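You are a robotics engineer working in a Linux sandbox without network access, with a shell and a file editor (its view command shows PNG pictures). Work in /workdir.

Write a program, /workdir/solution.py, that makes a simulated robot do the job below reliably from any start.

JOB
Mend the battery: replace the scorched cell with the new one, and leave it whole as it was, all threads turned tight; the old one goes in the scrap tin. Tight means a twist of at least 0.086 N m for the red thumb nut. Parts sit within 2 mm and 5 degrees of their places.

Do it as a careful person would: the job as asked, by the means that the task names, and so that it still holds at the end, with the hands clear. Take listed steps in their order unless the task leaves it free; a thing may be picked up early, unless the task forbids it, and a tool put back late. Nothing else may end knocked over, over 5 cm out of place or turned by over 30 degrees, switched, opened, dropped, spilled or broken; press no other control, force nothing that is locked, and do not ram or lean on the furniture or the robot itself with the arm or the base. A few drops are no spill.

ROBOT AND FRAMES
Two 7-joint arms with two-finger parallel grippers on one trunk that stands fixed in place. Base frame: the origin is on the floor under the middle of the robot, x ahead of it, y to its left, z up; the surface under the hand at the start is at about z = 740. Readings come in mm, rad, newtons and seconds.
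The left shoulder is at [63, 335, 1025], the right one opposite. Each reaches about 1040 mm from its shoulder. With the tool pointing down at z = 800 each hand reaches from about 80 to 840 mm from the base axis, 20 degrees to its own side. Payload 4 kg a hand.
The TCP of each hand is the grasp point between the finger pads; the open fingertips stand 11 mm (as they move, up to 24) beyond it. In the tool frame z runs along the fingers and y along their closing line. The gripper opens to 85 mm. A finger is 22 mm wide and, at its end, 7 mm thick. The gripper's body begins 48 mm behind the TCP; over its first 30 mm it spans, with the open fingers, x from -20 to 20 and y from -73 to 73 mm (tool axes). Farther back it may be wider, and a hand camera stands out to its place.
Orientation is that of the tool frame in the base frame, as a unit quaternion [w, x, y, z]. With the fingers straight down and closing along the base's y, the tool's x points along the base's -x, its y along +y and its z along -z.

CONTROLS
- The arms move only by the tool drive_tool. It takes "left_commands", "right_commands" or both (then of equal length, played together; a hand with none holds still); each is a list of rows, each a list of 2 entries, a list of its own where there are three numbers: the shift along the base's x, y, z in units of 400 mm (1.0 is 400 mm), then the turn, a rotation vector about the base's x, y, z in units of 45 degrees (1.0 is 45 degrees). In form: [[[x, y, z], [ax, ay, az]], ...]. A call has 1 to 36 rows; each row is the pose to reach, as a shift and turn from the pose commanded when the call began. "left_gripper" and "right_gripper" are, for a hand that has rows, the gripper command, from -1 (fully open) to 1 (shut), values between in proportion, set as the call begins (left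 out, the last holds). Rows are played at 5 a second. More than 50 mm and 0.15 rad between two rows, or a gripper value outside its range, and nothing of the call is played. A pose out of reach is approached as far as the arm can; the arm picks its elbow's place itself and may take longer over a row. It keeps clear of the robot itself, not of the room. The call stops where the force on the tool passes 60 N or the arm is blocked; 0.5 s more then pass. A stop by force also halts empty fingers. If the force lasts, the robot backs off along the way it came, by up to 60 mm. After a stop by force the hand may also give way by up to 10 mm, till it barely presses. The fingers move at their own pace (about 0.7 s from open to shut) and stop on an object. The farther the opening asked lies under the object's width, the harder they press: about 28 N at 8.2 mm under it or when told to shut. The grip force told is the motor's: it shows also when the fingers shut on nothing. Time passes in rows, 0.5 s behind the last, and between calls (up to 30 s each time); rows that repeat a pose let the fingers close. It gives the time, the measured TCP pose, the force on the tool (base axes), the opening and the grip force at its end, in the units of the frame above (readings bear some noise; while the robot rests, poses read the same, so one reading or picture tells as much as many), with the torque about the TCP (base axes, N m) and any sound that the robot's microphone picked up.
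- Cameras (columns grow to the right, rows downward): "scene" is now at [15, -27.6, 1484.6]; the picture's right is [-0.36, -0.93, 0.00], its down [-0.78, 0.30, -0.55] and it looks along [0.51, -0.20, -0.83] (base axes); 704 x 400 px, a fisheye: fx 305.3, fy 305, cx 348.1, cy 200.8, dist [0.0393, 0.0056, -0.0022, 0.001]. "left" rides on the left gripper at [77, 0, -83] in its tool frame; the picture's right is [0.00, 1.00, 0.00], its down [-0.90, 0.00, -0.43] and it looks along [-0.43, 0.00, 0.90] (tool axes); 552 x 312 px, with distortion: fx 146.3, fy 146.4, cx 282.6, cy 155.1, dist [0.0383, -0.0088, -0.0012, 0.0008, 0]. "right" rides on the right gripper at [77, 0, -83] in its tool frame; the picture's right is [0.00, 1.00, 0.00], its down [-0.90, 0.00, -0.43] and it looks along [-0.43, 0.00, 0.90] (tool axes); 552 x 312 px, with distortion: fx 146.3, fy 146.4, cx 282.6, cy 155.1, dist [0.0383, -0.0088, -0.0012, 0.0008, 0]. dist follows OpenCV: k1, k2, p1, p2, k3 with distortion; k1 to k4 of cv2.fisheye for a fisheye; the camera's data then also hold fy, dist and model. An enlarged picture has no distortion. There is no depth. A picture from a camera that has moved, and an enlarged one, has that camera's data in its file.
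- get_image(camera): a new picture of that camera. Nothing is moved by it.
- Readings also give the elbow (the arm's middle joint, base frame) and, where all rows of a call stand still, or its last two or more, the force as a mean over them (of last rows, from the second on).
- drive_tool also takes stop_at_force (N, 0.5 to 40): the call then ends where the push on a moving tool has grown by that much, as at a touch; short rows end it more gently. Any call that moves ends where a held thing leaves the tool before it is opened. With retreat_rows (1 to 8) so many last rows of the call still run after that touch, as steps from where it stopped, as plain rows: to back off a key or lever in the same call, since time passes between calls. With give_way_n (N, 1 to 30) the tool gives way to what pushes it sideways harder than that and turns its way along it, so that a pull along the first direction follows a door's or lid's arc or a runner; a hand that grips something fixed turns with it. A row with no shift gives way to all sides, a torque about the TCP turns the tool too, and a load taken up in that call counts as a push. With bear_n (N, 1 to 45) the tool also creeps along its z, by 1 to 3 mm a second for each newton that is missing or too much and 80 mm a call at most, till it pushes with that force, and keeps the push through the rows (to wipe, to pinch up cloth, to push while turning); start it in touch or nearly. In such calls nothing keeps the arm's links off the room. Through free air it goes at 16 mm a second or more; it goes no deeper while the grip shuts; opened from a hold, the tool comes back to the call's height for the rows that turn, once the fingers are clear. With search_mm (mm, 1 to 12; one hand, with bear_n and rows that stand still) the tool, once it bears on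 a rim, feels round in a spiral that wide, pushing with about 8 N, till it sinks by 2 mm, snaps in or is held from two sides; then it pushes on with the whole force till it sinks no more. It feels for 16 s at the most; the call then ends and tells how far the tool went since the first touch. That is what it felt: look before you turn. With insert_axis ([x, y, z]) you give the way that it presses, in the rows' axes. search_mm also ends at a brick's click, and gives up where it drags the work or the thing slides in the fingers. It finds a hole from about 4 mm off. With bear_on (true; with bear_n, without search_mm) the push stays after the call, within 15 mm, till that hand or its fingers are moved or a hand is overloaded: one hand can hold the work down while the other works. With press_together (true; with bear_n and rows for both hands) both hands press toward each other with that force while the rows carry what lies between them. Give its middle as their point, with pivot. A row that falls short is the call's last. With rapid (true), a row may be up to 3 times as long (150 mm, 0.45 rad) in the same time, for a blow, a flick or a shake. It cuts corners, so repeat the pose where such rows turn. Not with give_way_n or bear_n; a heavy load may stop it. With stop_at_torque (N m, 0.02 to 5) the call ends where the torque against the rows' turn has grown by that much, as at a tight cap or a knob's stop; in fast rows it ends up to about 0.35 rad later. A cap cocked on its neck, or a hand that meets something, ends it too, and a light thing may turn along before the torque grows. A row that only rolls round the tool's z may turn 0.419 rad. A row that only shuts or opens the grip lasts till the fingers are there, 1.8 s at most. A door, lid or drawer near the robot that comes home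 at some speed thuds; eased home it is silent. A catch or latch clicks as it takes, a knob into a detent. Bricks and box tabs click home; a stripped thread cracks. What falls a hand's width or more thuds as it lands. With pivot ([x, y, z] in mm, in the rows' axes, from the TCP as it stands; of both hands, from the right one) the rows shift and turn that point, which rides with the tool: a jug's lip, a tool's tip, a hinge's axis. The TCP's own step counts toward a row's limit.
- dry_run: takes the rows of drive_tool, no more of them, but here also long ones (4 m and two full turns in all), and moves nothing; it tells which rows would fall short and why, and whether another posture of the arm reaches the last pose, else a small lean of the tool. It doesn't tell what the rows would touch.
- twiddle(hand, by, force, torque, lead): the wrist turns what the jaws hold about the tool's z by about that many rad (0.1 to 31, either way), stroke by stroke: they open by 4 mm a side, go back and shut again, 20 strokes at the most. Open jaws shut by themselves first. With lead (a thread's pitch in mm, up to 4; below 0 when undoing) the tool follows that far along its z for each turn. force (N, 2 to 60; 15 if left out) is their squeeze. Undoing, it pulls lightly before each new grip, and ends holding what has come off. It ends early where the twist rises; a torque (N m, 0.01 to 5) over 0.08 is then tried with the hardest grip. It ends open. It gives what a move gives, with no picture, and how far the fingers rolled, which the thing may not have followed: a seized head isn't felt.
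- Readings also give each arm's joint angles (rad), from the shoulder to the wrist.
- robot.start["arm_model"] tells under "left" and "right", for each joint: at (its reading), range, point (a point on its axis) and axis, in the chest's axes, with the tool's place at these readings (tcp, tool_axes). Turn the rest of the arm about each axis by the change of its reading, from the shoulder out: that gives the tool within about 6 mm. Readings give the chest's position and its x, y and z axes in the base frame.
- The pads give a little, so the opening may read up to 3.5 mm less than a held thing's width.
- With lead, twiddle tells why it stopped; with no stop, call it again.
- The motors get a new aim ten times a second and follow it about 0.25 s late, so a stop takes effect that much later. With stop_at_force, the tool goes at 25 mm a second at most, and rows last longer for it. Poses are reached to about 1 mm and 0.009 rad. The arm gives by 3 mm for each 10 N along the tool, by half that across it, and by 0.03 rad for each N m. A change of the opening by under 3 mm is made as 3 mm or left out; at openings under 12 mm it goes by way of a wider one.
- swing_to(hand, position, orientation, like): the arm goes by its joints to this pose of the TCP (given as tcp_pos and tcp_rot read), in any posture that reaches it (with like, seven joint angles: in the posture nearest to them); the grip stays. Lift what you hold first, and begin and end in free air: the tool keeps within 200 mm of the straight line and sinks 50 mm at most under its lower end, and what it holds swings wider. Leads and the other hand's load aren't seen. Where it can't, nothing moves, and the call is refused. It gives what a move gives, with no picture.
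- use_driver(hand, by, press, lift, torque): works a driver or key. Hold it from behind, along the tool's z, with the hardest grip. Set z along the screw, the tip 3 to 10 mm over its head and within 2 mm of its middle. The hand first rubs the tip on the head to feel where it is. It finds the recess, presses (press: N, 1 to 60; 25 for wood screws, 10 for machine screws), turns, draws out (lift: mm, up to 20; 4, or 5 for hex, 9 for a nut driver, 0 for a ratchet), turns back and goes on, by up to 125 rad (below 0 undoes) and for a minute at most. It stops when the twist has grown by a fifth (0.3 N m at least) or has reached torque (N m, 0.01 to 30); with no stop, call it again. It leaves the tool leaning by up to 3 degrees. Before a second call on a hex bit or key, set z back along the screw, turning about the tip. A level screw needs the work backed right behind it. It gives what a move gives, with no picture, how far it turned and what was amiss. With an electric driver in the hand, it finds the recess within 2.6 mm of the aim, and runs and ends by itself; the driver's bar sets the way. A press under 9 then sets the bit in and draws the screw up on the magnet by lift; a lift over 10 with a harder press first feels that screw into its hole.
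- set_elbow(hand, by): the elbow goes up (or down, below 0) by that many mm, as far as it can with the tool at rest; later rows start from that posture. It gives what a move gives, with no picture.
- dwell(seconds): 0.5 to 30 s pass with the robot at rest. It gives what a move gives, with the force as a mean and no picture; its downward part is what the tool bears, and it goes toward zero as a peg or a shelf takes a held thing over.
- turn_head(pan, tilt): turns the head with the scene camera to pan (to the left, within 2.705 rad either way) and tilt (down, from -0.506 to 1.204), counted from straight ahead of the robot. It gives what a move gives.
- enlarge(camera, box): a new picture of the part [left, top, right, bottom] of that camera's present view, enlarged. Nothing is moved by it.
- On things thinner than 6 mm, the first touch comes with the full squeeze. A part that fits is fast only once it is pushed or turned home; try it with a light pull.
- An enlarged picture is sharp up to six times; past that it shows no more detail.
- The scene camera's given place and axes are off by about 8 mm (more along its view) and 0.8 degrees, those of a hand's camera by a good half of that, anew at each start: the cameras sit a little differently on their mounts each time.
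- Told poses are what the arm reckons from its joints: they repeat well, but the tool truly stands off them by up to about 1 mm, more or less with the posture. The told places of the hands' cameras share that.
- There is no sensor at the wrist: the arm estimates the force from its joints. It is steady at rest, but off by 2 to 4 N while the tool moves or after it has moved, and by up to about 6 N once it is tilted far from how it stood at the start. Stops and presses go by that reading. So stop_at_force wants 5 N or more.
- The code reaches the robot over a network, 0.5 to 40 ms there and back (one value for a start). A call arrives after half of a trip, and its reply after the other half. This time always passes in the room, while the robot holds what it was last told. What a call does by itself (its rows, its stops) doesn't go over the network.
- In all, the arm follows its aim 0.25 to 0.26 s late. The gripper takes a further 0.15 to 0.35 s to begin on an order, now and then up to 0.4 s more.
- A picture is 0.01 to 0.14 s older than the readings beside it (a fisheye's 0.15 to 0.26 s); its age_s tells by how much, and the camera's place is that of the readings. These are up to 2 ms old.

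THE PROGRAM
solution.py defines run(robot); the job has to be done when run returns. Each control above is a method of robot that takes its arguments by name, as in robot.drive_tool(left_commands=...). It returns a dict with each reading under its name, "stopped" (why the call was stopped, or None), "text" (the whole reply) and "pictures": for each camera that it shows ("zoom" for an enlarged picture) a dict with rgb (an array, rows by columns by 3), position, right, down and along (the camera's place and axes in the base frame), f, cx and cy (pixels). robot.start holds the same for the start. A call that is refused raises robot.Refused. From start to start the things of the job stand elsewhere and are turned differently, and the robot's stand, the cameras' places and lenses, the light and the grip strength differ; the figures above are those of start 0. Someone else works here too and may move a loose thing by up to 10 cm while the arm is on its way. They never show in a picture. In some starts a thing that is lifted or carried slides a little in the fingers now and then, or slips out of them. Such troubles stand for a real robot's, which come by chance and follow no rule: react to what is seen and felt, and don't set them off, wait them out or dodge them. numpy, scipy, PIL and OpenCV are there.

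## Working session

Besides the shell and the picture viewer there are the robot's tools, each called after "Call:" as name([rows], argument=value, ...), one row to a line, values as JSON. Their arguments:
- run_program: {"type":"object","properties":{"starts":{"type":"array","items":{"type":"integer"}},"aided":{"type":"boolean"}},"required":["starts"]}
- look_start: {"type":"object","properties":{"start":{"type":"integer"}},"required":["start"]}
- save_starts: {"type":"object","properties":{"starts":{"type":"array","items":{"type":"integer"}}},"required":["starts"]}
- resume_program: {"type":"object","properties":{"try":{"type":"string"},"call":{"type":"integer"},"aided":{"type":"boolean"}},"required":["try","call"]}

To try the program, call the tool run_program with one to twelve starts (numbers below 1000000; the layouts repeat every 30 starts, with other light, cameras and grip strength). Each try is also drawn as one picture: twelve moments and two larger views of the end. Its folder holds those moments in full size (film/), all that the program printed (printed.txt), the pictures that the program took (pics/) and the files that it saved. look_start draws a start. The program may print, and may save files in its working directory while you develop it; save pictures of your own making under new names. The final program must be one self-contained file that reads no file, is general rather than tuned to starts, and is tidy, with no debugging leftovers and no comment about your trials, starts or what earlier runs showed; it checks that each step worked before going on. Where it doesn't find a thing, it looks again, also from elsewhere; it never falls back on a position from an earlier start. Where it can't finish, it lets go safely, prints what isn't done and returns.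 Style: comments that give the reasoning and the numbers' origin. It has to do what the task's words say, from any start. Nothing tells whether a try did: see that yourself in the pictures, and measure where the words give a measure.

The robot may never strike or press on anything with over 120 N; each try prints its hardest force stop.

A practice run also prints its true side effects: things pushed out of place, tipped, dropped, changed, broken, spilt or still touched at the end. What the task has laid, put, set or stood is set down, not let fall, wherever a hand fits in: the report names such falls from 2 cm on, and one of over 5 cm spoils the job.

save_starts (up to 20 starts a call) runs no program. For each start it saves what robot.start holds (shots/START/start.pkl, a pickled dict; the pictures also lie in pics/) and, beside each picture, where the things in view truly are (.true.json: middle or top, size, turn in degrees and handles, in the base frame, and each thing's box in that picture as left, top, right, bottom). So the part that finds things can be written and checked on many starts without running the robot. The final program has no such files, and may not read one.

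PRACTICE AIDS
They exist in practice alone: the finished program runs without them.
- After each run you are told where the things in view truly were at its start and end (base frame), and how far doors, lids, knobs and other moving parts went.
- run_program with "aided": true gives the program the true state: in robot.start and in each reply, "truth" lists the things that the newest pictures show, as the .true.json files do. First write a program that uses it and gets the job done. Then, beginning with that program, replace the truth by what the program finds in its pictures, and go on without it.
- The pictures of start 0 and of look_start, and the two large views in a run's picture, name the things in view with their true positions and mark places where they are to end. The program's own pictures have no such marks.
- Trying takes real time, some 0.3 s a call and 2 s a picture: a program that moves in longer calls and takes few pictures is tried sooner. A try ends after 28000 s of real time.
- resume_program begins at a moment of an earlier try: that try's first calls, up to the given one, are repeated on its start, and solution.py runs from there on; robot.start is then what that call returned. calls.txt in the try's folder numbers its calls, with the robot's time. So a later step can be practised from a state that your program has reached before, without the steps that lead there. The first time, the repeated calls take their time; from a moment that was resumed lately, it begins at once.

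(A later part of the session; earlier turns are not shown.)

Call:
run_program(starts=[2,4,7,8,23,27], aided=true)

```text
start 2: the program ran to its end; ended at 644 s after 424 calls; force stops 0; side effects: pack lid is still touched; picture: runs/019_start2/film.png
truly, at the start (base frame, mm): battery case middle [418.0, -406.0, 772.0], turned -102.0 degrees; battery case lid middle [418.0, -406.0, 797.0], turned -102.0 degrees; cell middle [573.0, -406.0, 759.0], turned -19.0 degrees; red thumb nut middle [431.0, -345.0, 793.0], turned -102.0 degrees; red thumb nut middle [405.0, -466.0, 793.0], turned -102.0 degrees; scrap tin top [411.0, -618.0, 754.0], turned -74.0 degrees; scrap tin middle [411.0, -618.0, 761.0], turned -74.0 degrees; green kit board middle [439.0, -479.0, 748.0], turned -91.0 degrees; label middle [475.0, -190.0, 816.0], turned -90.0 degrees; mailer right lid wing middle [550.0, -50.0, 741.0], turned to 0.0 degrees (shut 90.0, open 0.0); label feeder middle [536.0, -190.0, 777.0], turned -90.0 degrees; mailer right back ear middle [462.0, -60.0, 741.0], turned to 0.0 degrees (shut 90.0, open 0.0); mailer lid middle [549.0, 50.0, 741.0], turned to -0.0 degrees (shut 90.0, open 0.0); mailer back wall middle [463.0, 50.0, 741.0], turned to -0.0 degrees (shut 90.0, open 0.0); mailer tuck flap middle [632.0, 50.0, 741.0], turned to -0.0 degrees (shut 90.0, open 0.0); mailer leaflet middle [786.0, 50.0, 873.0], turned -90.0 degrees
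truly, at the end (base frame, mm): battery case middle [420.0, -400.0, 772.0], turned -102.0 degrees; white clamp bar middle [420.0, -400.0, 779.0], turned -102.0 degrees; battery case lid middle [440.0, -519.0, 870.0], turned -90.0 degrees; cell middle [428.0, -365.0, 765.0], turned -102.0 degrees; cell middle [575.0, -407.0, 759.0], turned -19.0 degrees; cell middle [413.0, -435.0, 765.0], turned -102.0 degrees; red thumb nut middle [388.0, -515.0, 756.0], turned -20.0 degrees; red thumb nut middle [337.0, -496.0, 756.0], turned -47.0 degrees; scorched cell middle [420.0, -400.0, 765.0], turned -102.0 degrees; scrap tin top [411.0, -619.0, 754.0], turned -74.0 degrees; green kit board middle [439.0, -479.0, 748.0], turned -91.0 degrees; scrap tin middle [411.0, -619.0, 761.0], turned -74.0 degrees; mailer middle [375.0, 50.0, 741.0], turned -90.0 degrees; mailer left outer wall middle [375.0, 170.0, 741.0], turned to -0.0 degrees (shut 90.0, open 0.0); mailer front wall middle [287.0, 50.0, 741.0], turned to 0.0 degrees (shut 90.0, open 0.0); mailer back wall middle [463.0, 50.0, 741.0], turned to -0.0 degrees (shut 90.0, open 0.0)
truly, parts that move: mailer right lid wing turns from 90 (shut) to 0 (open) degrees: 0 at the start, 0 to 0 on the way, 0 at the end; mailer right back ear turns from 90 (shut) to 0 (open) degrees: 0 at the start, 0 to 0 on the way, 0 at the end; mailer lid turns from 90 (shut) to 0 (open) degrees: -0 at the start, -0 to -0 on the way, -0 at the end; mailer back wall turns from 90 (shut) to 0 (open) degrees: -0 at the start, -0 to -0 on the way, -0 at the end; mailer tuck flap turns from 90 (shut) to 0 (open) degrees: -0 at the start, -0 to -0 on the way, -0 at the end; mailer left outer wall turns from 90 (shut) to 0 (open) degrees: -0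 at the start, -0 to -0 on the way, -0 at the end; mailer front wall turns from 90 (shut) to 0 (open) degrees: 0 at the start, 0 to 0 on the way, 0 at the end; mailer left front ear turns from 90 (shut) to 0 (open) degrees: -0 at the start, -0 to -0 on the way, -0 at the end
take off the lid: there is no room for the lid
take off the lid: there is no room for the lid
take off the lid: there is no room for the lid
take off the lid: there is no room for the lid
take off the lid: there is no room for the lid
take off the lid: there is no room for the lid
Not done: take off the lid; take off the clamp bar; put the scorched cell in the tin; fit the new cell; put on the clamp bar; put on the lid; screw on the left nut; screw on the right nut; take the hands clear

start 4: the program ran to its end; ended at 693 s after 401 calls; force stops 0; side effects: none; picture: runs/019_start4/film.png
truly, at the start (base frame, mm): battery case middle [403.0, -557.0, 772.0], turned -94.0 degrees; battery case lid middle [403.0, -557.0, 797.0], turned -94.0 degrees; cell middle [403.0, -423.0, 759.0], turned -161.0 degrees; red thumb nut middle [408.0, -496.0, 793.0], turned -94.0 degrees; red thumb nut middle [399.0, -619.0, 793.0], turned -94.0 degrees; scrap tin top [559.0, -525.0, 754.0], turned -156.0 degrees; mailer right front ear middle [338.0, -60.0, 741.0], turned to -0.0 degrees (shut 90.0, open 0.0); mailer right outer wall middle [425.0, -70.0, 741.0], turned to -0.0 degrees (shut 90.0, open 0.0); label middle [525.0, -190.0, 816.0], turned -90.0 degrees; mailer right wall top middle [425.0, -105.0, 741.0], turned to 0.0 degrees (shut 90.0, open 0.0); mailer front wall middle [337.0, 50.0, 741.0], turned to 0.0 degrees (shut 90.0, open 0.0); mailer middle [425.0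, 50.0, 741.0], turned -90.0 degrees; mailer right inner wall middle [425.0, -139.0, 741.0], turned to 0.0 degrees (shut 90.0, open 0.0); mailer right back ear middle [512.0, -60.0, 741.0], turned to 0.0 degrees (shut 90.0, open 0.0); green kit board middle [438.0, -475.0, 748.0], turned -92.0 degrees; microcontroller middle [425.0, -212.0, 748.0], turned -4.0 degrees
truly, at the end (base frame, mm): battery case middle [404.0, -565.0, 772.0], turned -94.0 degrees; white clamp bar middle [486.0, -464.0, 754.0], turned -94.0 degrees; battery case lid middle [335.0, -390.0, 764.0], turned -93.0 degrees; cell middle [406.0, -529.0, 765.0], turned -94.0 degrees; cell middle [405.0, -422.0, 759.0], turned -161.0 degrees; cell middle [401.0, -601.0, 765.0], turned -94.0 degrees; red thumb nut middle [319.0, -547.0, 756.0], turned -75.0 degrees; red thumb nut middle [494.0, -589.0, 756.0], turned -21.0 degrees; scorched cell middle [404.0, -565.0, 765.0], turned -94.0 degrees; scrap tin top [559.0, -525.0, 754.0], turned -156.0 degrees; green kit board middle [438.0, -475.0, 748.0], turned -92.0 degrees; scrap tin middle [559.0, -525.0, 761.0], turned -156.0 degrees; mailer front wall middle [337.0, 50.0, 741.0], turned to 0.0 degrees (shut 90.0, open 0.0); mailer left front ear middle [338.0, 160.0, 741.0], turned to -0.0 degrees (shut 90.0, open 0.0); mailer middle [425.0, 50.0, 741.0], turned -90.0 degrees; mailer left outer wall middle [425.0, 170.0, 741.0], turned to -0.0 degrees (shut 90.0, open 0.0)
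truly, parts that move: mailer right front ear turns from 90 (shut) to 0 (open) degrees: -0 at the start, -0 to -0 on the way, -0 at the end; mailer right outer wall turns from 90 (shut) to 0 (open) degrees: -0 at the start, -0 to -0 on the way, -0 at the end; mailer right wall top turns from 90 (shut) to 0 (open) degrees: 0 at the start, 0 to 0 on the way, 0 at the end; mailer front wall turns from 90 (shut) to 0 (open) degrees: 0 at the start, 0 to 0 on the way, 0 at the end; mailer right inner wall turns from 90 (shut) to 0 (open) degrees: 0 at the start, 0 to 0 on the way, 0 at the end; mailer right back ear turns from 90 (shut) to 0 (open) degrees: 0 at the start, 0 to 0 on the way, 0 at the end; mailer left front ear turns from 90 (shut) to 0 (open) degrees: -0 at the start, -0 to -0 on the way, -0 at the end; mailer left outer wall turns from 90 (shut) to 0 (open) degrees: -0 at the start, -0 to -0 on the way, -0 at the end
put the scorched cell in the tin: the left hand did not find the case's rim
put the scorched cell in the tin: the left hand did not find the case's rim
put the scorched cell in the tin: the left hand did not find the case's rim
put the scorched cell in the tin: the left hand did not find the case's rim
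put the scorched cell in the tin: the left hand did not find the case's rim
Not done: put the scorched cell in the tin; fit the new cell; put on the clamp bar; put on the lid; screw on the left nut; screw on the right nut; take the hands clear

start 7: the program ran to its end; ended at 731 s after 425 calls; force stops 0; side effects: none; picture: runs/019_start7/film.png
truly, at the start (base frame, mm): battery case middle [370.0, -423.0, 772.0], turned -76.0 degrees; battery case lid middle [370.0, -423.0, 797.0], turned -76.0 degrees; cell middle [491.0, -317.0, 759.0], turned -84.0 degrees; red thumb nut middle [355.0, -363.0, 793.0], turned -76.0 degrees; red thumb nut middle [385.0, -483.0, 793.0], turned -76.0 degrees; scrap tin top [492.0, -441.0, 754.0], turned -90.0 degrees; scrap tin middle [492.0, -441.0, 761.0], turned -90.0 degrees; green kit board middle [406.0, -416.0, 748.0], turned -84.0 degrees; label middle [475.0, -140.0, 816.0], turned -90.0 degrees; mailer right outer wall middle [375.0, -20.0, 741.0], turned to -0.0 degrees (shut 90.0, open 0.0); mailer right wall top middle [375.0, -55.0, 741.0], turned to 0.0 degrees (shut 90.0, open 0.0); mailer right inner wall middle [375.0, -89.0, 741.0], turned to 0.0 degrees (shut 90.0, open 0.0); mailer right back ear middle [462.0, -10.0, 741.0], turned to 0.0 degrees (shut 90.0, open 0.0); mailer right front ear middle [288.0, -10.0, 741.0], turned to -0.0 degrees (shut 90.0, open 0.0); mailer middle [375.0, 100.0, 741.0], turned -90.0 degrees; microcontroller middle [375.0, -162.0, 748.0], turned -4.0 degrees
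truly, at the end (base frame, mm): battery case middle [369.0, -417.0, 772.0], turned -76.0 degrees; white clamp bar middle [295.0, -486.0, 754.0], turned -76.0 degrees; battery case lid middle [318.0, -290.0, 764.0], turned 14.0 degrees; cell middle [361.0, -382.0, 765.0], turned -76.0 degrees; cell middle [369.0, -418.0, 765.0], turned -76.0 degrees; cell middle [378.0, -452.0, 765.0], turned -76.0 degrees; red thumb nut middle [449.0, -366.0, 756.0], turned 35.0 degrees; red thumb nut middle [402.0, -536.0, 756.0], turned -1.0 degrees; scorched cell middle [493.0, -441.0, 763.0], turned -180.0 degrees; scrap tin top [492.0, -441.0, 754.0], turned -90.0 degrees; green kit board middle [406.0, -416.0, 748.0], turned -84.0 degrees; scrap tin middle [492.0, -441.0, 761.0], turned -90.0 degrees; microcontroller middle [375.0, -162.0, 748.0], turned -4.0 degrees; label middle [475.0, -140.0, 816.0], turned -90.0 degrees; mailer middle [375.0, 100.0, 741.0], turned -90.0 degrees; label feeder middle [536.0, -140.0, 777.0], turned -90.0 degrees
truly, parts that move: mailer right outer wall turns from 90 (shut) to 0 (open) degrees: -0 at the start, -0 to -0 on the way, -0 at the end; mailer right wall top turns from 90 (shut) to 0 (open) degrees: 0 at the start, 0 to 0 on the way, 0 at the end; mailer right inner wall turns from 90 (shut) to 0 (open) degrees: 0 at the start, 0 to 0 on the way, 0 at the end; mailer right back ear turns from 90 (shut) to 0 (open) degrees: 0 at the start, 0 to 0 on the way, 0 at the end; mailer right front ear turns from 90 (shut) to 0 (open) degrees: -0 at the start, -0 to -0 on the way, -0 at the end; mailer front wall turns from 90 (shut) to 0 (open) degrees: 0 at the start, 0 to 0 on the way, 0 at the end; mailer back wall turns from 90 (shut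) to 0 (open) degrees: -0 at the start, -0 to -0 on the way, -0 at the end; mailer left outer wall turns from 90 (shut) to 0 (open) degrees: -0 at the start, -0 to -0 on the way, -0 at the end
put the scorched cell in the tin: the scorched cell did not get to the tin's floor
put the scorched cell in the tin: there is no room for the scorched cell
fit the new cell: the new cell does not sit in its clips
fit the new cell: the new cell does not sit in its clips
fit the new cell: the new cell does not sit in its clips
fit the new cell: the new cell does not sit in its clips
fit the new cell: the new cell does not sit in its clips
Not done: fit the new cell; put on the clamp bar; put on the lid; screw on the left nut; screw on the right nut; take the hands clear

start 8: the program ran to its end; ended at 789 s after 430 calls; force stops 0; side effects: none; picture: runs/019_start8/film.png
truly, at the start (base frame, mm): battery case middle [469.0, -516.0, 772.0], turned -81.0 degrees; battery case lid middle [469.0, -516.0, 797.0], turned -81.0 degrees; cell middle [670.0, -337.0, 759.0], turned 74.0 degrees; red thumb nut middle [459.0, -455.0, 793.0], turned -81.0 degrees; red thumb nut middle [478.0, -577.0, 793.0], turned -81.0 degrees; scrap tin top [642.0, -503.0, 754.0], turned -128.0 degrees; green kit board middle [521.0, -494.0, 748.0], turned -91.0 degrees; mailer back wall middle [563.0, 0.0, 741.0], turned to -0.0 degrees (shut 90.0, open 0.0); mailer middle [475.0, 0.0, 741.0], turned -90.0 degrees; mailer right back ear middle [562.0, -110.0, 741.0], turned to 0.0 degrees (shut 90.0, open 0.0); label middle [575.0, -240.0, 816.0], turned -90.0 degrees; mailer lid middle [649.0, 0.0, 741.0], turned to -0.0 degrees (shut 90.0, open 0.0); mailer left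 back ear middle [562.0, 110.0, 741.0], turned to 0.0 degrees (shut 90.0, open 0.0); mailer right outer wall middle [475.0, -120.0, 741.0], turned to -0.0 degrees (shut 90.0, open 0.0); mailer right lid wing middle [650.0, -100.0, 741.0], turned to 0.0 degrees (shut 90.0, open 0.0); scrap tin middle [642.0, -503.0, 761.0], turned -128.0 degrees
truly, at the end (base frame, mm): battery case middle [465.0, -515.0, 772.0], turned -79.0 degrees; white clamp bar middle [552.0, -493.0, 754.0], turned -94.0 degrees; battery case lid middle [454.0, -369.0, 764.0], turned -170.0 degrees; cell middle [458.0, -480.0, 765.0], turned -79.0 degrees; cell middle [465.0, -515.0, 765.0], turned -79.0 degrees; cell middle [472.0, -551.0, 765.0], turned -79.0 degrees; red thumb nut middle [408.0, -621.0, 756.0], turned -40.0 degrees; red thumb nut middle [491.0, -635.0, 756.0], turned -71.0 degrees; scorched cell middle [644.0, -500.0, 763.0], turned 141.0 degrees; scrap tin top [643.0, -501.0, 754.0], turned -128.0 degrees; green kit board middle [521.0, -494.0, 748.0], turned -91.0 degrees; scrap tin middle [643.0, -501.0, 761.0], turned -128.0 degrees; microcontroller middle [475.0, -262.0, 748.0], turned -4.0 degrees; label middle [575.0, -240.0, 816.0], turned -90.0 degrees; mailer left front ear middle [388.0, 110.0, 741.0], turned to -0.0 degrees (shut 90.0, open 0.0); mailer front wall middle [387.0, 0.0, 741.0], turned to 0.0 degrees (shut 90.0, open 0.0)
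truly, parts that move: mailer back wall turns from 90 (shut) to 0 (open) degrees: -0 at the start, -0 to -0 on the way, -0 at the end; mailer right back ear turns from 90 (shut) to 0 (open) degrees: 0 at the start, 0 to 0 on the way, 0 at the end; mailer lid turns from 90 (shut) to 0 (open) degrees: -0 at the start, -0 to -0 on the way, -0 at the end; mailer left back ear turns from 90 (shut) to 0 (open) degrees: 0 at the start, 0 to 0 on the way, 0 at the end; mailer right outer wall turns from 90 (shut) to 0 (open) degrees: -0 at the start, -0 to -0 on the way, -0 at the end; mailer right lid wing turns from 90 (shut) to 0 (open) degrees: 0 at the start, 0 to 0 on the way, 0 at the end; mailer left front ear turns from 90 (shut) to 0 (open) degrees: -0 at the start, -0 to -0 on the way, -0 at the end; mailer front wall turns from 90 (shut) to 0 (open) degrees: 0 at the start, 0 to 0 on the way, 0 at the end
put the scorched cell in the tin: the left hand did not find the case's rim
put the scorched cell in the tin: the left hand did not find the case's rim
put the scorched cell in the tin: the left hand did not find the case's rim
put the scorched cell in the tin: the scorched cell does not lie in the fingers as it should
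fit the new cell: the new cell does not sit in its clips
fit the new cell: the new cell does not sit in its clips
fit the new cell: the new cell does not sit in its clips
fit the new cell: the new cell does not sit in its clips
fit the new cell: the new cell does not sit in its clips
Not done: fit the new cell; put on the clamp bar; put on the lid; screw on the left nut; screw on the right nut; take the hands clear

start 23: the program ran to its end; ended at 530 s after 301 calls; force stops 0; side effects: none; picture: runs/019_start23/film.png
truly, at the start (base frame, mm): battery case middle [410.0, -428.0, 772.0], turned -141.0 degrees; battery case lid middle [410.0, -428.0, 797.0], turned -141.0 degrees; cell middle [360.0, -565.0, 759.0], turned -43.0 degrees; red thumb nut middle [459.0, -389.0, 793.0], turned -141.0 degrees; red thumb nut middle [362.0, -467.0, 793.0], turned -141.0 degrees; scrap tin top [439.0, -626.0, 754.0], turned -111.0 degrees; scrap tin middle [439.0, -626.0, 761.0], turned -111.0 degrees; green kit board middle [442.0, -509.0, 748.0], turned -96.0 degrees; mailer back wall middle [513.0, 0.0, 741.0], turned to -0.0 degrees (shut 90.0, open 0.0); mailer lid middle [599.0, 0.0, 741.0], turned to -0.0 degrees (shut 90.0, open 0.0); mailer right back ear middle [512.0, -110.0, 741.0], turned to 0.0 degrees (shut 90.0, open 0.0); mailer left back ear middle [512.0, 110.0, 741.0], turned to 0.0 degrees (shut 90.0, open 0.0); mailer left lid wing middle [600.0, 100.0, 741.0], turned to 0.0 degrees (shut 90.0, open 0.0); mailer right lid wing middle [600.0, -100.0, 741.0], turned to 0.0 degrees (shut 90.0, open 0.0); mailer middle [425.0, 0.0, 741.0], turned -90.0 degrees; label middle [525.0, -240.0, 816.0], turned -90.0 degrees
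truly, at the end (base frame, mm): battery case middle [407.0, -426.0, 772.0], turned -140.0 degrees; white clamp bar middle [456.0, -502.0, 754.0], turned -125.0 degrees; battery case lid middle [548.0, -538.0, 764.0], turned -95.0 degrees; cell middle [434.0, -402.0, 765.0], turned -140.0 degrees; cell middle [362.0, -567.0, 759.0], turned -43.0 degrees; cell middle [379.0, -449.0, 765.0], turned -140.0 degrees; red thumb nut middle [351.0, -360.0, 756.0], turned -38.0 degrees; red thumb nut middle [329.0, -522.0, 756.0], turned -73.0 degrees; scorched cell middle [407.0, -426.0, 765.0], turned -140.0 degrees; scrap tin top [439.0, -626.0, 754.0], turned -111.0 degrees; green kit board middle [442.0, -509.0, 748.0], turned -96.0 degrees; microcontroller middle [425.0, -262.0, 748.0], turned -4.0 degrees; label middle [525.0, -240.0, 816.0], turned -90.0 degrees; scrap tin middle [439.0, -626.0, 761.0], turned -111.0 degrees; mailer right inner wall middle [425.0, -189.0, 741.0], turned to 0.0 degrees (shut 90.0, open 0.0); label feeder middle [586.0, -240.0, 777.0], turned -90.0 degrees
truly, parts that move: mailer back wall turns from 90 (shut) to 0 (open) degrees: -0 at the start, -0 to -0 on the way, -0 at the end; mailer lid turns from 90 (shut) to 0 (open) degrees: -0 at the start, -0 to -0 on the way, -0 at the end; mailer right back ear turns from 90 (shut) to 0 (open) degrees: 0 at the start, 0 to 0 on the way, 0 at the end; mailer left back ear turns from 90 (shut) to 0 (open) degrees: 0 at the start, 0 to 0 on the way, 0 at the end; mailer left lid wing turns from 90 (shut) to 0 (open) degrees: 0 at the start, 0 to 0 on the way, 0 at the end; mailer right lid wing turns from 90 (shut) to 0 (open) degrees: 0 at the start, 0 to 0 on the way, 0 at the end; mailer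 left front ear turns from 90 (shut) to 0 (open) degrees: -0 at the start, -0 to -0 on the way, -0 at the end; mailer left outer wall turns from 90 (shut) to 0 (open) degrees: -0 at the start, -0 to -0 on the way, -0 at the end
put the scorched cell in the tin: it found no way there; nothing moved
put the scorched cell in the tin: it found no way there; nothing moved
put the scorched cell in the tin: it found no way there; nothing moved
put the scorched cell in the tin: it found no way there; nothing moved
put the scorched cell in the tin: it found no way there; nothing moved
Not done: put the scorched cell in the tin; fit the new cell; put on the clamp bar; put on the lid; screw on the left nut; screw on the right nut; take the hands clear

start 27: the program ran to its end; ended at 736 s after 399 calls; force stops 0; side effects: none; picture: runs/019_start27/film.png
truly, at the start (base frame, mm): battery case middle [435.0, -463.0, 772.0], turned -105.0 degrees; battery case lid middle [435.0, -463.0, 797.0], turned -105.0 degrees; cell middle [678.0, -443.0, 749.0], turned -172.0 degrees; red thumb nut middle [451.0, -403.0, 793.0], turned -105.0 degrees; red thumb nut middle [419.0, -523.0, 793.0], turned -105.0 degrees; scrap tin top [464.0, -643.0, 754.0], turned 151.0 degrees; mailer front wall middle [387.0, 0.0, 741.0], turned to 0.0 degrees (shut 90.0, open 0.0); mailer right front ear middle [388.0, -110.0, 741.0], turned to -0.0 degrees (shut 90.0, open 0.0); mailer middle [475.0, 0.0, 741.0], turned -90.0 degrees; scrap tin middle [464.0, -643.0, 761.0], turned 151.0 degrees; mailer right outer wall middle [475.0, -120.0, 741.0], turned to -0.0 degrees (shut 90.0, open 0.0); green kit board middle [498.0, -537.0, 748.0], turned -94.0 degrees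; mailer left front ear middle [388.0, 110.0, 741.0], turned to -0.0 degrees (shut 90.0, open 0.0); mailer right wall top middle [475.0, -155.0, 741.0], turned to 0.0 degrees (shut 90.0, open 0.0); mailer left outer wall middle [475.0, 120.0, 741.0], turned to -0.0 degrees (shut 90.0, open 0.0); mailer right inner wall middle [475.0, -189.0, 741.0], turned to 0.0 degrees (shut 90.0, open 0.0)
truly, at the end (base frame, mm): battery case middle [439.0, -469.0, 772.0], turned -101.0 degrees; white clamp bar middle [493.0, -586.0, 754.0], turned 169.0 degrees; battery case lid middle [585.0, -493.0, 769.0], turned -101.0 degrees; cell middle [446.0, -434.0, 765.0], turned -101.0 degrees; cell middle [439.0, -469.0, 765.0], turned -102.0 degrees; cell middle [432.0, -505.0, 765.0], turned -101.0 degrees; red thumb nut middle [538.0, -424.0, 756.0], turned -26.0 degrees; red thumb nut middle [607.0, -596.0, 756.0], turned -27.0 degrees; scorched cell middle [474.0, -640.0, 763.0], turned -120.0 degrees; scrap tin top [466.0, -641.0, 754.0], turned 152.0 degrees; green kit board middle [498.0, -537.0, 748.0], turned -94.0 degrees; scrap tin middle [466.0, -641.0, 761.0], turned 152.0 degrees; microcontroller middle [475.0, -262.0, 748.0], turned -4.0 degrees; label middle [575.0, -240.0, 816.0], turned -90.0 degrees; mailer right inner wall middle [475.0, -189.0, 741.0], turned to 0.0 degrees (shut 90.0, open 0.0); mailer left front ear middle [388.0, 110.0, 741.0], turned to -0.0 degrees (shut 90.0, open 0.0)
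truly, parts that move: mailer front wall turns from 90 (shut) to 0 (open) degrees: 0 at the start, 0 to 0 on the way, 0 at the end; mailer right front ear turns from 90 (shut) to 0 (open) degrees: -0 at the start, -0 to -0 on the way, -0 at the end; mailer right outer wall turns from 90 (shut) to 0 (open) degrees: -0 at the start, -0 to -0 on the way, -0 at the end; mailer left front ear turns from 90 (shut) to 0 (open) degrees: -0 at the start, -0 to -0 on the way, -0 at the end; mailer right wall top turns from 90 (shut) to 0 (open) degrees: 0 at the start, 0 to 0 on the way, 0 at the end; mailer left outer wall turns from 90 (shut) to 0 (open) degrees: -0 at the start, -0 to -0 on the way, -0 at the end; mailer right inner wall turns from 90 (shut) to 0 (open) degrees: 0 at the start, 0 to 0 on the way, 0 at the end; mailer left wall top turns from 90 (shut) to 0 (open) degrees: 0 at the start, 0 to 0 on the way, 0 at the end
put the scorched cell in the tin: the left hand did not find the case's rim
put the scorched cell in the tin: the left hand did not find the case's rim
put the scorched cell in the tin: the scorched cell does not lie in the fingers as it should
fit the new cell: the new cell does not sit in its clips
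fit the new cell: the new cell does not sit in its clips
fit the new cell: the new cell does not sit in its clips
fit the new cell: the new cell does not sit in its clips
fit the new cell: the new cell does not sit in its clips
Not done: fit the new cell; put on the clamp bar; put on the lid; screw on the left nut; screw on the right nut; take the hands clear
```

```bash
cd /workdir; cat > dev/tr.sh <<'E'
#!/bin/bash
# tr.sh run n-th-trouble before after
f=/workdir/runs/$1/log.txt
l=$(grep -n '!!!!' $f | sed -n "${2}p" | cut -d: -f1)
sed -n "$((l-${3:-12})),$((l+${4:-0}))p" $f | sed 's/stopped in row [0-9]* ([a-z]* hand): //; s/; the commanded pose.*//; s/\["left joints allow.*//; s/ drive / /' | cut -c1-${5:-150}
E
chmod +x dev/tr.sh; dev/tr.sh 019_start2 1 36 | head -14; echo; dev/tr.sh 019_start4 1 12; echo; dev/tr.sh 019_start8 1 7; echo;  dev/tr.sh 019_start7 1 14
```

```text
 249 420s r 478.3 -418.4 899.3 y89.9 t0.3 w14.0 F [0.7 1.5 0.6] j7 -69 ey -339   
     T case 420 -400 772 y-102 t0; bar 420 -400 779 y-102 t0; lid 479 -419 875 y-90 t1; cell 428 -365 765 y-102 t0; cell 575 -407 759 y-19 t11; cell 4
     T case 420 -400 772 y-102 t0; bar 420 -400 779 y-102 t0; lid 480 -519 876 y-90 t0; cell 428 -365 765 y-102 t0; cell 575 -407 759 y-19 t11; cell 4
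 251 422s r 479.1 -518.6 900.5 y89.8 t0.3 w14.0 F [ 1.6 -0.2  1.4] j7 -57 ey -382   
     T case 420 -400 772 y-102 t0; bar 420 -400 779 y-102 t0; lid 480 -519 876 y-90 t0; cell 575 -407 759 y-19 t11; cell 413 -435 765 y-102 t0; nut 38
     fit board [248, 250, 252] 438.9 -478.1 750.0 y-1.0 t0.0 d [0.8 1.  0. ] q0.66
  > parking lid -0.1 0.0 32.2 y180.0 t0.2
  < parking 510.0 -502.0 750.0 y-132.5 t0.0
  > lower 510.0 -502.0 750.0 y-132.5 t0.0
     T case 420 -400 772 y-102 t0; bar 420 -400 779 y-102 t0; lid 511 -501 831 y-132 t0; cell 575 -407 759 y-19 t11; cell 413 -435 765 y-102 t0; nut 3
 253 424s r 511.3 -501.1 855.9 y47.6 t0.3 w14.0 F [ 0.  -0.4  1.2] j7 -95 ey -357   
     T case 420 -400 772 y-102 t0; bar 420 -400 779 y-102 t0; lid 509 -502 770 y-132 t0; cell 575 -407 759 y-19 t11; cell 413 -435 765 y-102 t0; nut 3
 254 428s r 509.2 -501.9 794.4 y47.6 t0.3 w14.0 F [-0.8  1.   0.9] j7 -92 ey -368 g9.0  
     T case 420 -400 772 y-102 t0; bar 420 -400 779 y-102 t0; lid 510 -502 767 y-133 t1; cell 575 -407 759 y-19 t11; cell 413 -435 765 y-102 t0; nut 3

  < find 403.2 -565.7 750.0 y-93.9 t0.0
     T case 404 -565 772 y-94 t0; bar 486 -464 754 y-94 t0; lid 335 -390 764 y-93 t0; cell 406 -529 765 y-94 t0; cell 405 -422 759 y-161 t11; cell 401
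 345 531s r 402.9 -566.0 881.0 y175.8 t0.4 w27.7 F [ 0.8 -1.1 -1.6] j7 24 ey -459   
  > brace
     T case 404 -565 772 y-94 t0; bar 486 -464 754 y-94 t0; lid 335 -390 764 y-93 t0; cell 406 -529 765 y-94 t0; cell 405 -422 759 y-161 t11; cell 401
 346 540s l swing 396.5 -462.2 874.6 y101.0 t55.0 w85.1 F [-2.3 -1.2  2. ] j7 -5 ey 48   
     T case 404 -565 772 y-94 t0; bar 486 -464 754 y-94 t0; lid 335 -390 764 y-93 t0; cell 406 -529 765 y-94 t0; cell 405 -422 759 y-161 t11; cell 401
 347 541s l 404.7 -510.3 812.0 y101.5 t54.8 w76.6 F [-0.3  0.7  1.5] j7 -2 ey 10   
     T case 404 -565 772 y-94 t0; bar 486 -464 754 y-94 t0; lid 335 -390 764 y-93 t0; cell 406 -529 765 y-94 t0; cell 405 -422 759 y-161 t11; cell 401
 348 544s l 405.0 -511.2 800.3 y100.7 t55.7 w76.6 F [-1.1  2.1  4.2] j7 -1 ey 10 g9.0 STOP force
     T case 404 -565 772 y-94 t0; bar 486 -464 754 y-94 t0; lid 335 -390 764 y-93 t0; cell 406 -529 765 y-94 t0; cell 405 -422 759 y-161 t11; cell 401
 349 546s l 405.9 -512.3 800.5 y101.3 t55.6 w76.9 F [-2.5  2.8 10.4] j7 -2 ey 8 g9.0  
!!!! TROUBLE 349 brace the left hand did not find the case's rim

 267 466s l swing 431.4 -413.3 874.4 y115.3 t55.0 w85.2 F [ 0.7 -1.   1.1] j7 -53 ey 5   
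     T case 464 -512 772 y-79 t0; bar 552 -493 754 y-94 t0; lid 454 -369 764 y-170 t0; cell 457 -477 765 y-79 t0; cell 670 -335 759 y74 t11; cell 470 
 268 468s l 452.8 -457.3 812.8 y115.2 t55.0 w76.3 F [-0.5 -1.1 -0.8] j7 -53 ey -24   
     T case 464 -512 772 y-79 t0; bar 552 -493 754 y-94 t0; lid 454 -369 764 y-170 t0; cell 457 -477 765 y-79 t0; cell 670 -335 759 y74 t11; cell 470 
 269 471s l 452.2 -458.1 800.7 y115.2 t55.5 w76.3 F [-1.1 -1.6  2. ] j7 -53 ey -31 g9.0 STOP force
     T case 464 -512 772 y-79 t0; bar 552 -493 754 y-94 t0; lid 454 -369 764 y-170 t0; cell 457 -477 765 y-79 t0; cell 670 -335 759 y74 t11; cell 470 
 270 472s l 452.5 -458.8 800.6 y115.3 t55.7 w77.2 F [-2.3  0.1  8.9] j7 -52 ey -32 g9.0  
!!!! TROUBLE 270 brace the left hand did not find the case's rim

     T case 368 -418 772 y-76 t0; lid 318 -290 764 y14 t0; cell 491 -317 759 y-84 t6; nut 449 -366 756 y35 t0; nut 402 -536 756 y-1 t0; old 486 -447 8
 280 497s r 487.1 -450.3 856.4 y90.0 t10.1 w18.3 F [ 0.2 -1.1 -0.1] j7 -60 ey -423   
     T case 368 -418 772 y-76 t0; lid 318 -290 764 y14 t0; cell 491 -317 759 y-84 t6; nut 449 -366 756 y35 t0; nut 402 -536 756 y-1 t0; old 486 -447 7
 281 500s r 487.1 -450.9 794.5 y90.0 t10.1 w18.3 F [-0.3  0.5  0.7] j7 -57 ey -439 g9.0  
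     T case 368 -418 772 y-76 t0; lid 318 -290 764 y14 t0; cell 491 -317 759 y-84 t6; nut 449 -366 756 y35 t0; nut 402 -536 756 y-1 t0; old 487 -446 7
 282 501s r 487.7 -450.1 792.1 y89.5 t9.7 w18.3 F [-0.4  1.3  0.3] j7 -58 ey -436 g9.0  
     T case 368 -418 772 y-76 t0; lid 318 -290 764 y14 t0; cell 491 -317 759 y-84 t6; nut 449 -366 756 y35 t0; nut 402 -536 756 y-1 t0; old 487 -447 7
 283 502s r 487.6 -450.1 789.2 y90.0 t9.7 w18.3 F [-1.3  1.2  0.1] j7 -58 ey -437 g9.0  
     T case 368 -418 772 y-76 t0; lid 318 -290 764 y14 t0; cell 491 -317 759 y-84 t6; nut 449 -366 756 y35 t0; nut 402 -536 756 y-1 t0; old 487 -447 7
 284 504s r 487.7 -450.9 787.4 y89.9 t10.1 w18.3 F [-1.7  0.6  2.7] j7 -57 ey -440 g9.0 STOP force
     T case 368 -418 772 y-76 t0; lid 318 -290 764 y14 t0; cell 491 -317 759 y-84 t6; nut 449 -366 756 y35 t0; nut 402 -536 756 y-1 t0; old 487 -447 7
 285 505s r 488.0 -451.0 787.3 y89.9 t10.1 w18.3 F [-1.1  0.4  2.9] j7 -57 ey -440 g9.0 STOP force
  < lower 6.351809307638291
     off [ 0.4 -0.4  6.4]
!!!! TROUBLE 285 put the scorched cell in the tin the scorched cell did not get to the tin's floor
```

```bash
cd /workdir; cat > dev/tr.sh <<'E'
#!/bin/bash
# tr.sh run n-th-trouble before after   (T=regex keeps those truth entries)
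f=/tmp/log_$1.txt
python3 - "$1" "$T" > $f <<'P'
import sys,re
last=None
for l in open(f'/workdir/runs/{sys.argv[1]}/log.txt'):
    l=l.rstrip()
    if l.startswith('     T '):
        if not sys.argv[2]: continue
        e='; '.join(x for x in l[7:].split('; ') if re.match(sys.argv[2],x))
        if e and e!=last: print('     T',e)
        last=e; continue
    l=re.sub(r'stopped in row \d+ \(\w+ hand\): ','',l); l=re.sub(r'; the commanded pose[^\[]*','',l); l=re.sub(r'\["left joints allow.*','',l); l=l.replace(' drive ',' ')
    print(re.sub(r' +',' ',l))
P
if [[ "$2" =~ ^[0-9]+$ ]]; then l=$(grep -n '!!!!' $f | sed -n "${2}p" | cut -d: -f1); else l=$(grep -n -- "$2" $f | sed -n "${N:-1}p" | cut -d: -f1); fi
sed -n "$((l>${3:-12}?l-${3:-12}:1)),$((l+${4:-0}))p" $f | cut -c1-${W:-150}
E
T="lid" dev/tr.sh 019_start2 "> put_down" 0 0 >/dev/null; N=3 T=lid dev/tr.sh 019_start2 "> put_down" 3 16; echo; T="cell [4-6].. -[34].. 7[5-9]" dev/tr.sh 019_start7 "fit the new cell attempt 0" 0 62 | tail -52
```

```text
 227 391s r 420.5 -399.9 839.3 y77.7 t0.1 w14.0 F [-0.2 0.2 -0.1] j7 -83 ey -344
     T lid 420 -400 838 y-102 t0
 228 392s r 420.2 -399.9 856.2 y77.7 t0.1 w14.0 F [-0.6 -1.1 0.7] j7 -84 ey -341
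 > put_down 508.0 -510.0 750.0 y-102.5 t0.0
 > lower 508.0 -510.0 750.0 y-102.5 t0.0
     T lid 509 -511 831 y-102 t0
 229 393s r 508.3 -510.0 855.1 y77.5 t0.2 w14.0 F [ 0.5 -1. 0.8] j7 -72 ey -394
     T lid 508 -510 770 y-102 t0
 230 396s r 507.4 -509.5 794.9 y77.7 t0.2 w14.0 F [ 0.6 -1.1 1.5] j7 -71 ey -405 g9.0
     T lid 508 -510 767 y-103 t0
 231 398s r 507.8 -509.7 791.5 y77.1 t0.1 w14.0 F [0.5 0.7 1.1] j7 -71 ey -406 g9.0
     T lid 509 -511 764 y-102 t0
 232 399s r 509.1 -510.1 788.6 y77.5 t0.4 w14.0 F [-0.2 0.9 3.3] j7 -71 ey -406 g9.0
 233 400s r 508.7 -510.3 788.5 y77.5 t0.4 w14.0 F [-1.4 0.2 3. ] j7 -71 ey -405 g9.0 STOP force
 < lower 6.300118121212108
 off [ 0.7 -0.4 6.3]
 > survey
     T lid 508 -511 832 y-102 t1
 234 401s r 508.3 -510.7 856.3 y77.7 t0.1 w14.0 F [ 0.9 -1.1 -0.4] j7 -72 ey -393
     T lid 399 -332 875 y-90 t0

 > pick new cell 491.2 -317.0 760.9 y5.6 t0.1 491.2 -317.1 779.9 y-174.4 t0.1 18.3
 361 621s r 490.7 -316.7 855.6 y-174.2 t0.1 w26.7 F [ 1.7 -1.3 0.1] j7 -4 ey -359
 362 624s r 491.3 -317.1 790.3 y-174.3 t0.1 w26.7 F [ 2.1 -1.6 2.5] j7 -5 ey -357 g9.0
 363 626s r 490.6 -316.8 780.2 y-174.8 t0.2 w26.7 F [ 1. -0.6 0.7] j7 -6 ey -356 g9.0
 364 628s r 491.7 -317.2 780.7 y-174.8 t0.2 w18.3 F [0.2 0.3 0.7] j7 -6 ey -357
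     T cell 491 -317 782 y-84 t6
 365 630s r 491.3 -316.7 803.8 y-174.8 t0.2 w18.3 F [-0.2 -1.5 -2.8] j7 -5 ey -357
 366 632s r 490.9 -317.1 856.3 y-174.8 t0.1 w18.3 F [ 0.8 -1.2 -1. ] j7 -4 ey -358
 367 633s r 369.2 -415.9 855.8 y-166.6 t0.2 w18.3 F [ 3.4 -0.3 -0.8] j7 21 ey -399
 > find case
 368 634s r 368.1 -416.0 856.4 y-166.6 t0.4 w18.3 F [ 2.2 -0.6 0. ] j7 22 ey -400
 fit case [369] 368.6 -417.7 750.0 y-76.5 t0.0 d [ 1.6 -0.1 0. ] q0.99
 < find 368.6 -417.7 750.0 y-76.5 t0.0
 > check_grasp
 fit new cell [370] 367.0 -416.2 834.5 y13.8 t2.9 d [-0.7 -0. -2.1] q0.77
 grasp [-1.3 0. 21.9] [ 0. 2.6 -0.3]
 > lower 368.6 -417.7 765.0 y13.5 t0.0
 371 636s r 371.4 -416.9 855.5 y-166.5 t2.6 w18.3 F [ 0.9 -0.6 0.8] j7 18 ey -397
 372 638s r 370.2 -417.3 814.7 y-167.1 t2.5 w18.3 F [2.7 0.2 0.6] j7 17 ey -410 g9.0
 373 639s r 370.7 -417.5 812.2 y-167.1 t2.8 w18.3 F [ 2.5 -0.5 -0.2] j7 16 ey -409 g9.0
 374 640s r 371.5 -416.8 808.3 y-166.6 t2.6 w18.3 F [ 2.2 -0.1 0.2] j7 15 ey -407 g9.0
 375 644s r 369.8 -417.5 785.7 y-166.6 t2.1 w18.0 F [-0.3 -0.7 3.2] j7 16 ey -416 g22 STOP force['heard: snap']
 376 646s r 370.5 -417.3 785.8 y-166.6 t2.3 w18.0 F [ 1.9 -1.1 1.5] j7 15 ey -414 g22 STOP force
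 < lower -1.0290208524060063
 off [-0.1 -0.2 -1. ]
 377 647s r 370.5 -417.3 785.8 y-166.6 t2.3 w26.7 F [ 1.8 -0.9 0. ] j7 15 ey -414
 378 649s r 370.6 -417.3 855.7 y-166.6 t2.2 w26.7 F [ 2.9 0.2 -0.9] j7 19 ey -398
 379 650s r 354.5 -421.1 814.5 y-166.4 t0.2 w0.0 F [ 0.6 -1.7 1.3] j7 20 ey -413
 380 653s r 355.0 -421.0 797.9 y-166.4 t0.2 w0.0 F [-0.4 -0.4 3.3] j7 19 ey -416 g20 STOP force
 381 655s r 355.1 -421.3 797.8 y-166.4 t0.2 w0.0 F [ 0.1 -0.9 3.6] j7 19 ey -417 g20 STOP force
 382 656s r 355.1 -421.3 814.3 y-166.4 t0.3 w0.0 F [ 1.9 -1.2 -1.1] j7 20 ey -412
 383 657s r 382.2 -414.1 814.8 y-166.4 t0.2 w0.0 F [ 0. -2.3 0.2] j7 18 ey -409
 384 660s r 383.1 -414.6 798.0 y-166.4 t0.1 w0.0 F [ 0.1 -0.9 2.6] j7 17 ey -413 g20 STOP force
 385 662s r 383.1 -414.6 797.6 y-166.4 t0.2 w0.0 F [-1.1 -0.3 19.4] j7 17 ey -412 g20
!!!! TROUBLE 385 fit the new cell the new cell does not sit in its clips
 > free_hands
 386 664s r 382.9 -414.6 798.0 y-166.4 t0.2 w26.7 F [-0.4 -0.3 -0.5] j7 17 ey -412
 387 665s r 381.4 -414.7 847.2 y-166.4 t0.3 w26.7 F [ 2.1 -0.5 -0.4] j7 19 ey -401
 388 666s r 383.7 -414.2 856.1 y-166.3 t0.2 w26.7 F [1. 0.2 0.2] j7 20 ey -399
 > unbrace
==== 6 fit the new cell attempt 1 call 388 t 666.2
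 389 667s r 354.9 -421.6 814.8 y-166.3 t0.3 w0.0 F [ 2.5 -0.4 0.6] j7 21 ey -413
 390 671s r 355.0 -421.2 797.8 y-166.8 t0.2 w0.0 F [-0.4 0.8 2. ] j7 19 ey -416 g20 STOP force
 391 672s r 354.9 -421.1 797.8 y-166.8 t0.0 w0.0 F [0.1 0.3 0.7] j7 19 ey -415 g20 STOP force
 392 673s r 355.3 -421.7 814.2 y-166.8 t0.2 w0.0 F [ 0.6 -1.4 -2.1] j7 20 ey -412
 393 674s r 381.8 -414.1 814.1 y-166.3 t0.0 w0.0 F [ 0.6 -2.3 -0.1] j7 18 ey -409
 394 678s r 382.4 -414.4 797.4 y-166.3 t0.3 w0.0 F [-1.3 -0.3 18.3] j7 17 ey -411 g20
!!!! TROUBLE 394 fit the new cell the new cell does not sit in its clips
 > free_hands
 395 680s r 382.6 -414.4 797.1 y-166.3 t0.2 w26.7 F [ 0.4 -0.9 0.5] j7 17 ey -412
 396 681s r 382.3 -414.1 849.4 y-166.2 t0.2 w26.7 F [ 1.4 -0.5 -0.7] j7 20 ey -400
 397 682s r 382.9 -414.6 856.5 y-166.3 t0.2 w26.7 F [ 1.6 -0.7 -1.5] j7 21 ey -398
```

```bash
cd /workdir; cat > dev/slides.py <<'E'
import sys,re,numpy as np
# prints jumps of things relative to the tool while held, and jumps of things that lie about
for run in sys.argv[1:]:
    out=[];T=None;prev={};held=None;step='';lastT=[]
    for l in open(f'/workdir/runs/{run}/log.txt'):
        if l.startswith('===='): step=l[5:32].strip()
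        if l.startswith('     T '):
            T=[(e.split()[0],np.array(list(map(float,e.split()[1:4]))),int(e.split()[4][1:]),int(e.split()[5][1:])) for e in l[7:].strip().split('; ') if e]
            continue
        m=re.match(r' *(\d+) (\d+)s r \w+ (\S+) (\S+) (\S+) y(\S+) t(\S+) w(\S+)',l)
        if not m or T is None: continue
        n,t,x,y,z,yaw,tilt,w=map(float,m.groups()); p=np.array([x,y,z])
        near=[e for e in T if np.linalg.norm((e[1]-p)[:2])<25 and 8<z-e[1][2]<36 and abs(w-{'lid':14,'bar':14,'nut':21.6,'cell':18.3,'old':18.3}.get(e[0],-9))<1.5]
        if near and tilt<1.5:
            e=near[0]; a=np.radians(yaw); d=e[1]-p; rel=np.array([-(d[0]*np.cos(a)+d[1]*np.sin(a)),-d[0]*np.sin(a)+d[1]*np.cos(a),-d[2],e[3]])
            if held and held[0]==e[0] and np.abs(rel-held[1]).max()>2.2: out.append(f'  call {n:.0f} t{t:.0f} [{step}] {e[0]} in hand {held[1].round(1)} -> {rel.round(1)} z{z:.0f}')
            held=(e[0],rel)
        else:
            if held and w<10: out.append(f'  call {n:.0f} t{t:.0f} [{step}] {held[0]} LOST z{z:.0f}')
            held=None
        for name in ('case','tin','cell','lid','bar','nut','old'):
            now=[e for e in T if e[0]==name]; old=prev.get(name,[])
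            if len(now)==len(old):
                for e in now:
                    o=min(old,key=lambda o:np.linalg.norm(o[1]-e[1]))
                    if np.linalg.norm(o[1]-e[1])>6 and not any(np.linalg.norm((q[1]-p)[:2])<25 and z-q[1][2]<36 for q in [e]) and (name in('case','tin') or len(now)==1 and name!='cell' and name!='nut'): out.append(f'  call {n:.0f} t{t:.0f} [{step}] {name} moved {o[1]} y{o[2]} -> {e[1]} y{e[2]} t{e[3]}')
            if now: prev[name]=now
        T=None
    print(run); print('\n'.join(out))
E
python3 dev/slides.py 019_start{2,4,7,8,23,27} | grep .; for s in 2 4 7 8 23 27; do grep -h "mount\|grasp \[" runs/019_start$s/log.txt | cut -c1-130; done
```

```text
019_start2
  call 229 t393 [3 take off the lid attempt] lid in hand [ 0.1  0.2 18.2  0. ] -> [ 0.8 -0.9 24.1  0. ] z855
  call 332 t525 [3 take off the lid attempt] lid in hand [ 0.9 -0.2 27.1  0. ] -> [ 0.6 -0.3 32.   0. ] z900
  call 336 t532 [3 take off the lid attempt] lid in hand [-0.2 -0.5 31.8  1. ] -> [ 0.5 -0.4 31.3  4. ] z813
  call 345 t544 [3 take off the lid attempt] lid in hand [ 0.6 -0.9 31.5  4. ] -> [ 0.7 -0.7 31.   1. ] z796
019_start4
019_start7
019_start8
  call 324 t629 [5 put the scorched cell in] old moved [ 584. -601.  759.] y160 -> [ 578. -599.  759.] y160 t9
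019_start23
  call 210 t374 [2 take off the right nut at] nut in hand [ 1.1  0.  18.9  1. ] -> [ 0.3  0.6 16.2  1. ] z787
019_start27
  call 49 t78 [1 take off the left nut att] nut in hand [-1.9  0.9 19.4  0. ] -> [ 0.4 -0.4 19.6  0. ] z815
     mount [-0.2  2.8  0.6] [ 0.2  0.1 -0. ] 417.6 -405.9 783.0 y-102.5 t0.0 err 0.10 ['0.81', '0.94', '0.79', '0.81']
     mount [-4.3  5.5 -5.3] [-0.1 -0.3  0.1] 402.8 -557.7 783.0 y-94.3 t0.0 err 0.09 ['0.86', '0.85', '0.74', '0.63']
     mount [ 1.3 -0.3 -8.1] [-0.1 -0.4 -0.1] 370.8 -423.0 783.0 y-76.4 t0.0 err 0.09 ['0.88', '0.94', '0.84', '0.82']
     grasp [-5.7  0.  19.2] [ 0.3 10.  -0.1]
     grasp [-14.3   0.3  21.9] [ 0.  -1.1 -0. ]
     grasp [-1.3  0.  21.9] [ 0.   2.6 -0.3]
     mount [ 4.  -3.3  7.6] [-0.1 -0.4  0.1] 468.4 -515.5 783.0 y-81.7 t0.0 err 0.09 ['0.81', '0.90', '0.77', '0.93']
     grasp [ 2.1  2.4 13.2] [-0.5  0.9 89.8]
     grasp [-2.2 -0.8 18.8] [0.2 2.7 0.2]
     mount [-3.2  6.4  4.1] [0.5 0.6 0. ] 410.1 -427.6 783.0 y-141.1 t0.0 err 0.07 ['0.71', '0.88', '0.89', '0.90']
     mount [-1.1 -2.1 -2.4] [0.2 0.3 0. ] 434.8 -463.9 783.0 y-105.0 t0.0 err 0.08 ['0.82', '0.88', '0.78', '0.68']
     grasp [-4.9 -0.  24.3] [ 0.   5.3 -0.6]
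     grasp [-3.9  0.6 22.9] [-0.  -1.7 -0.2]
```

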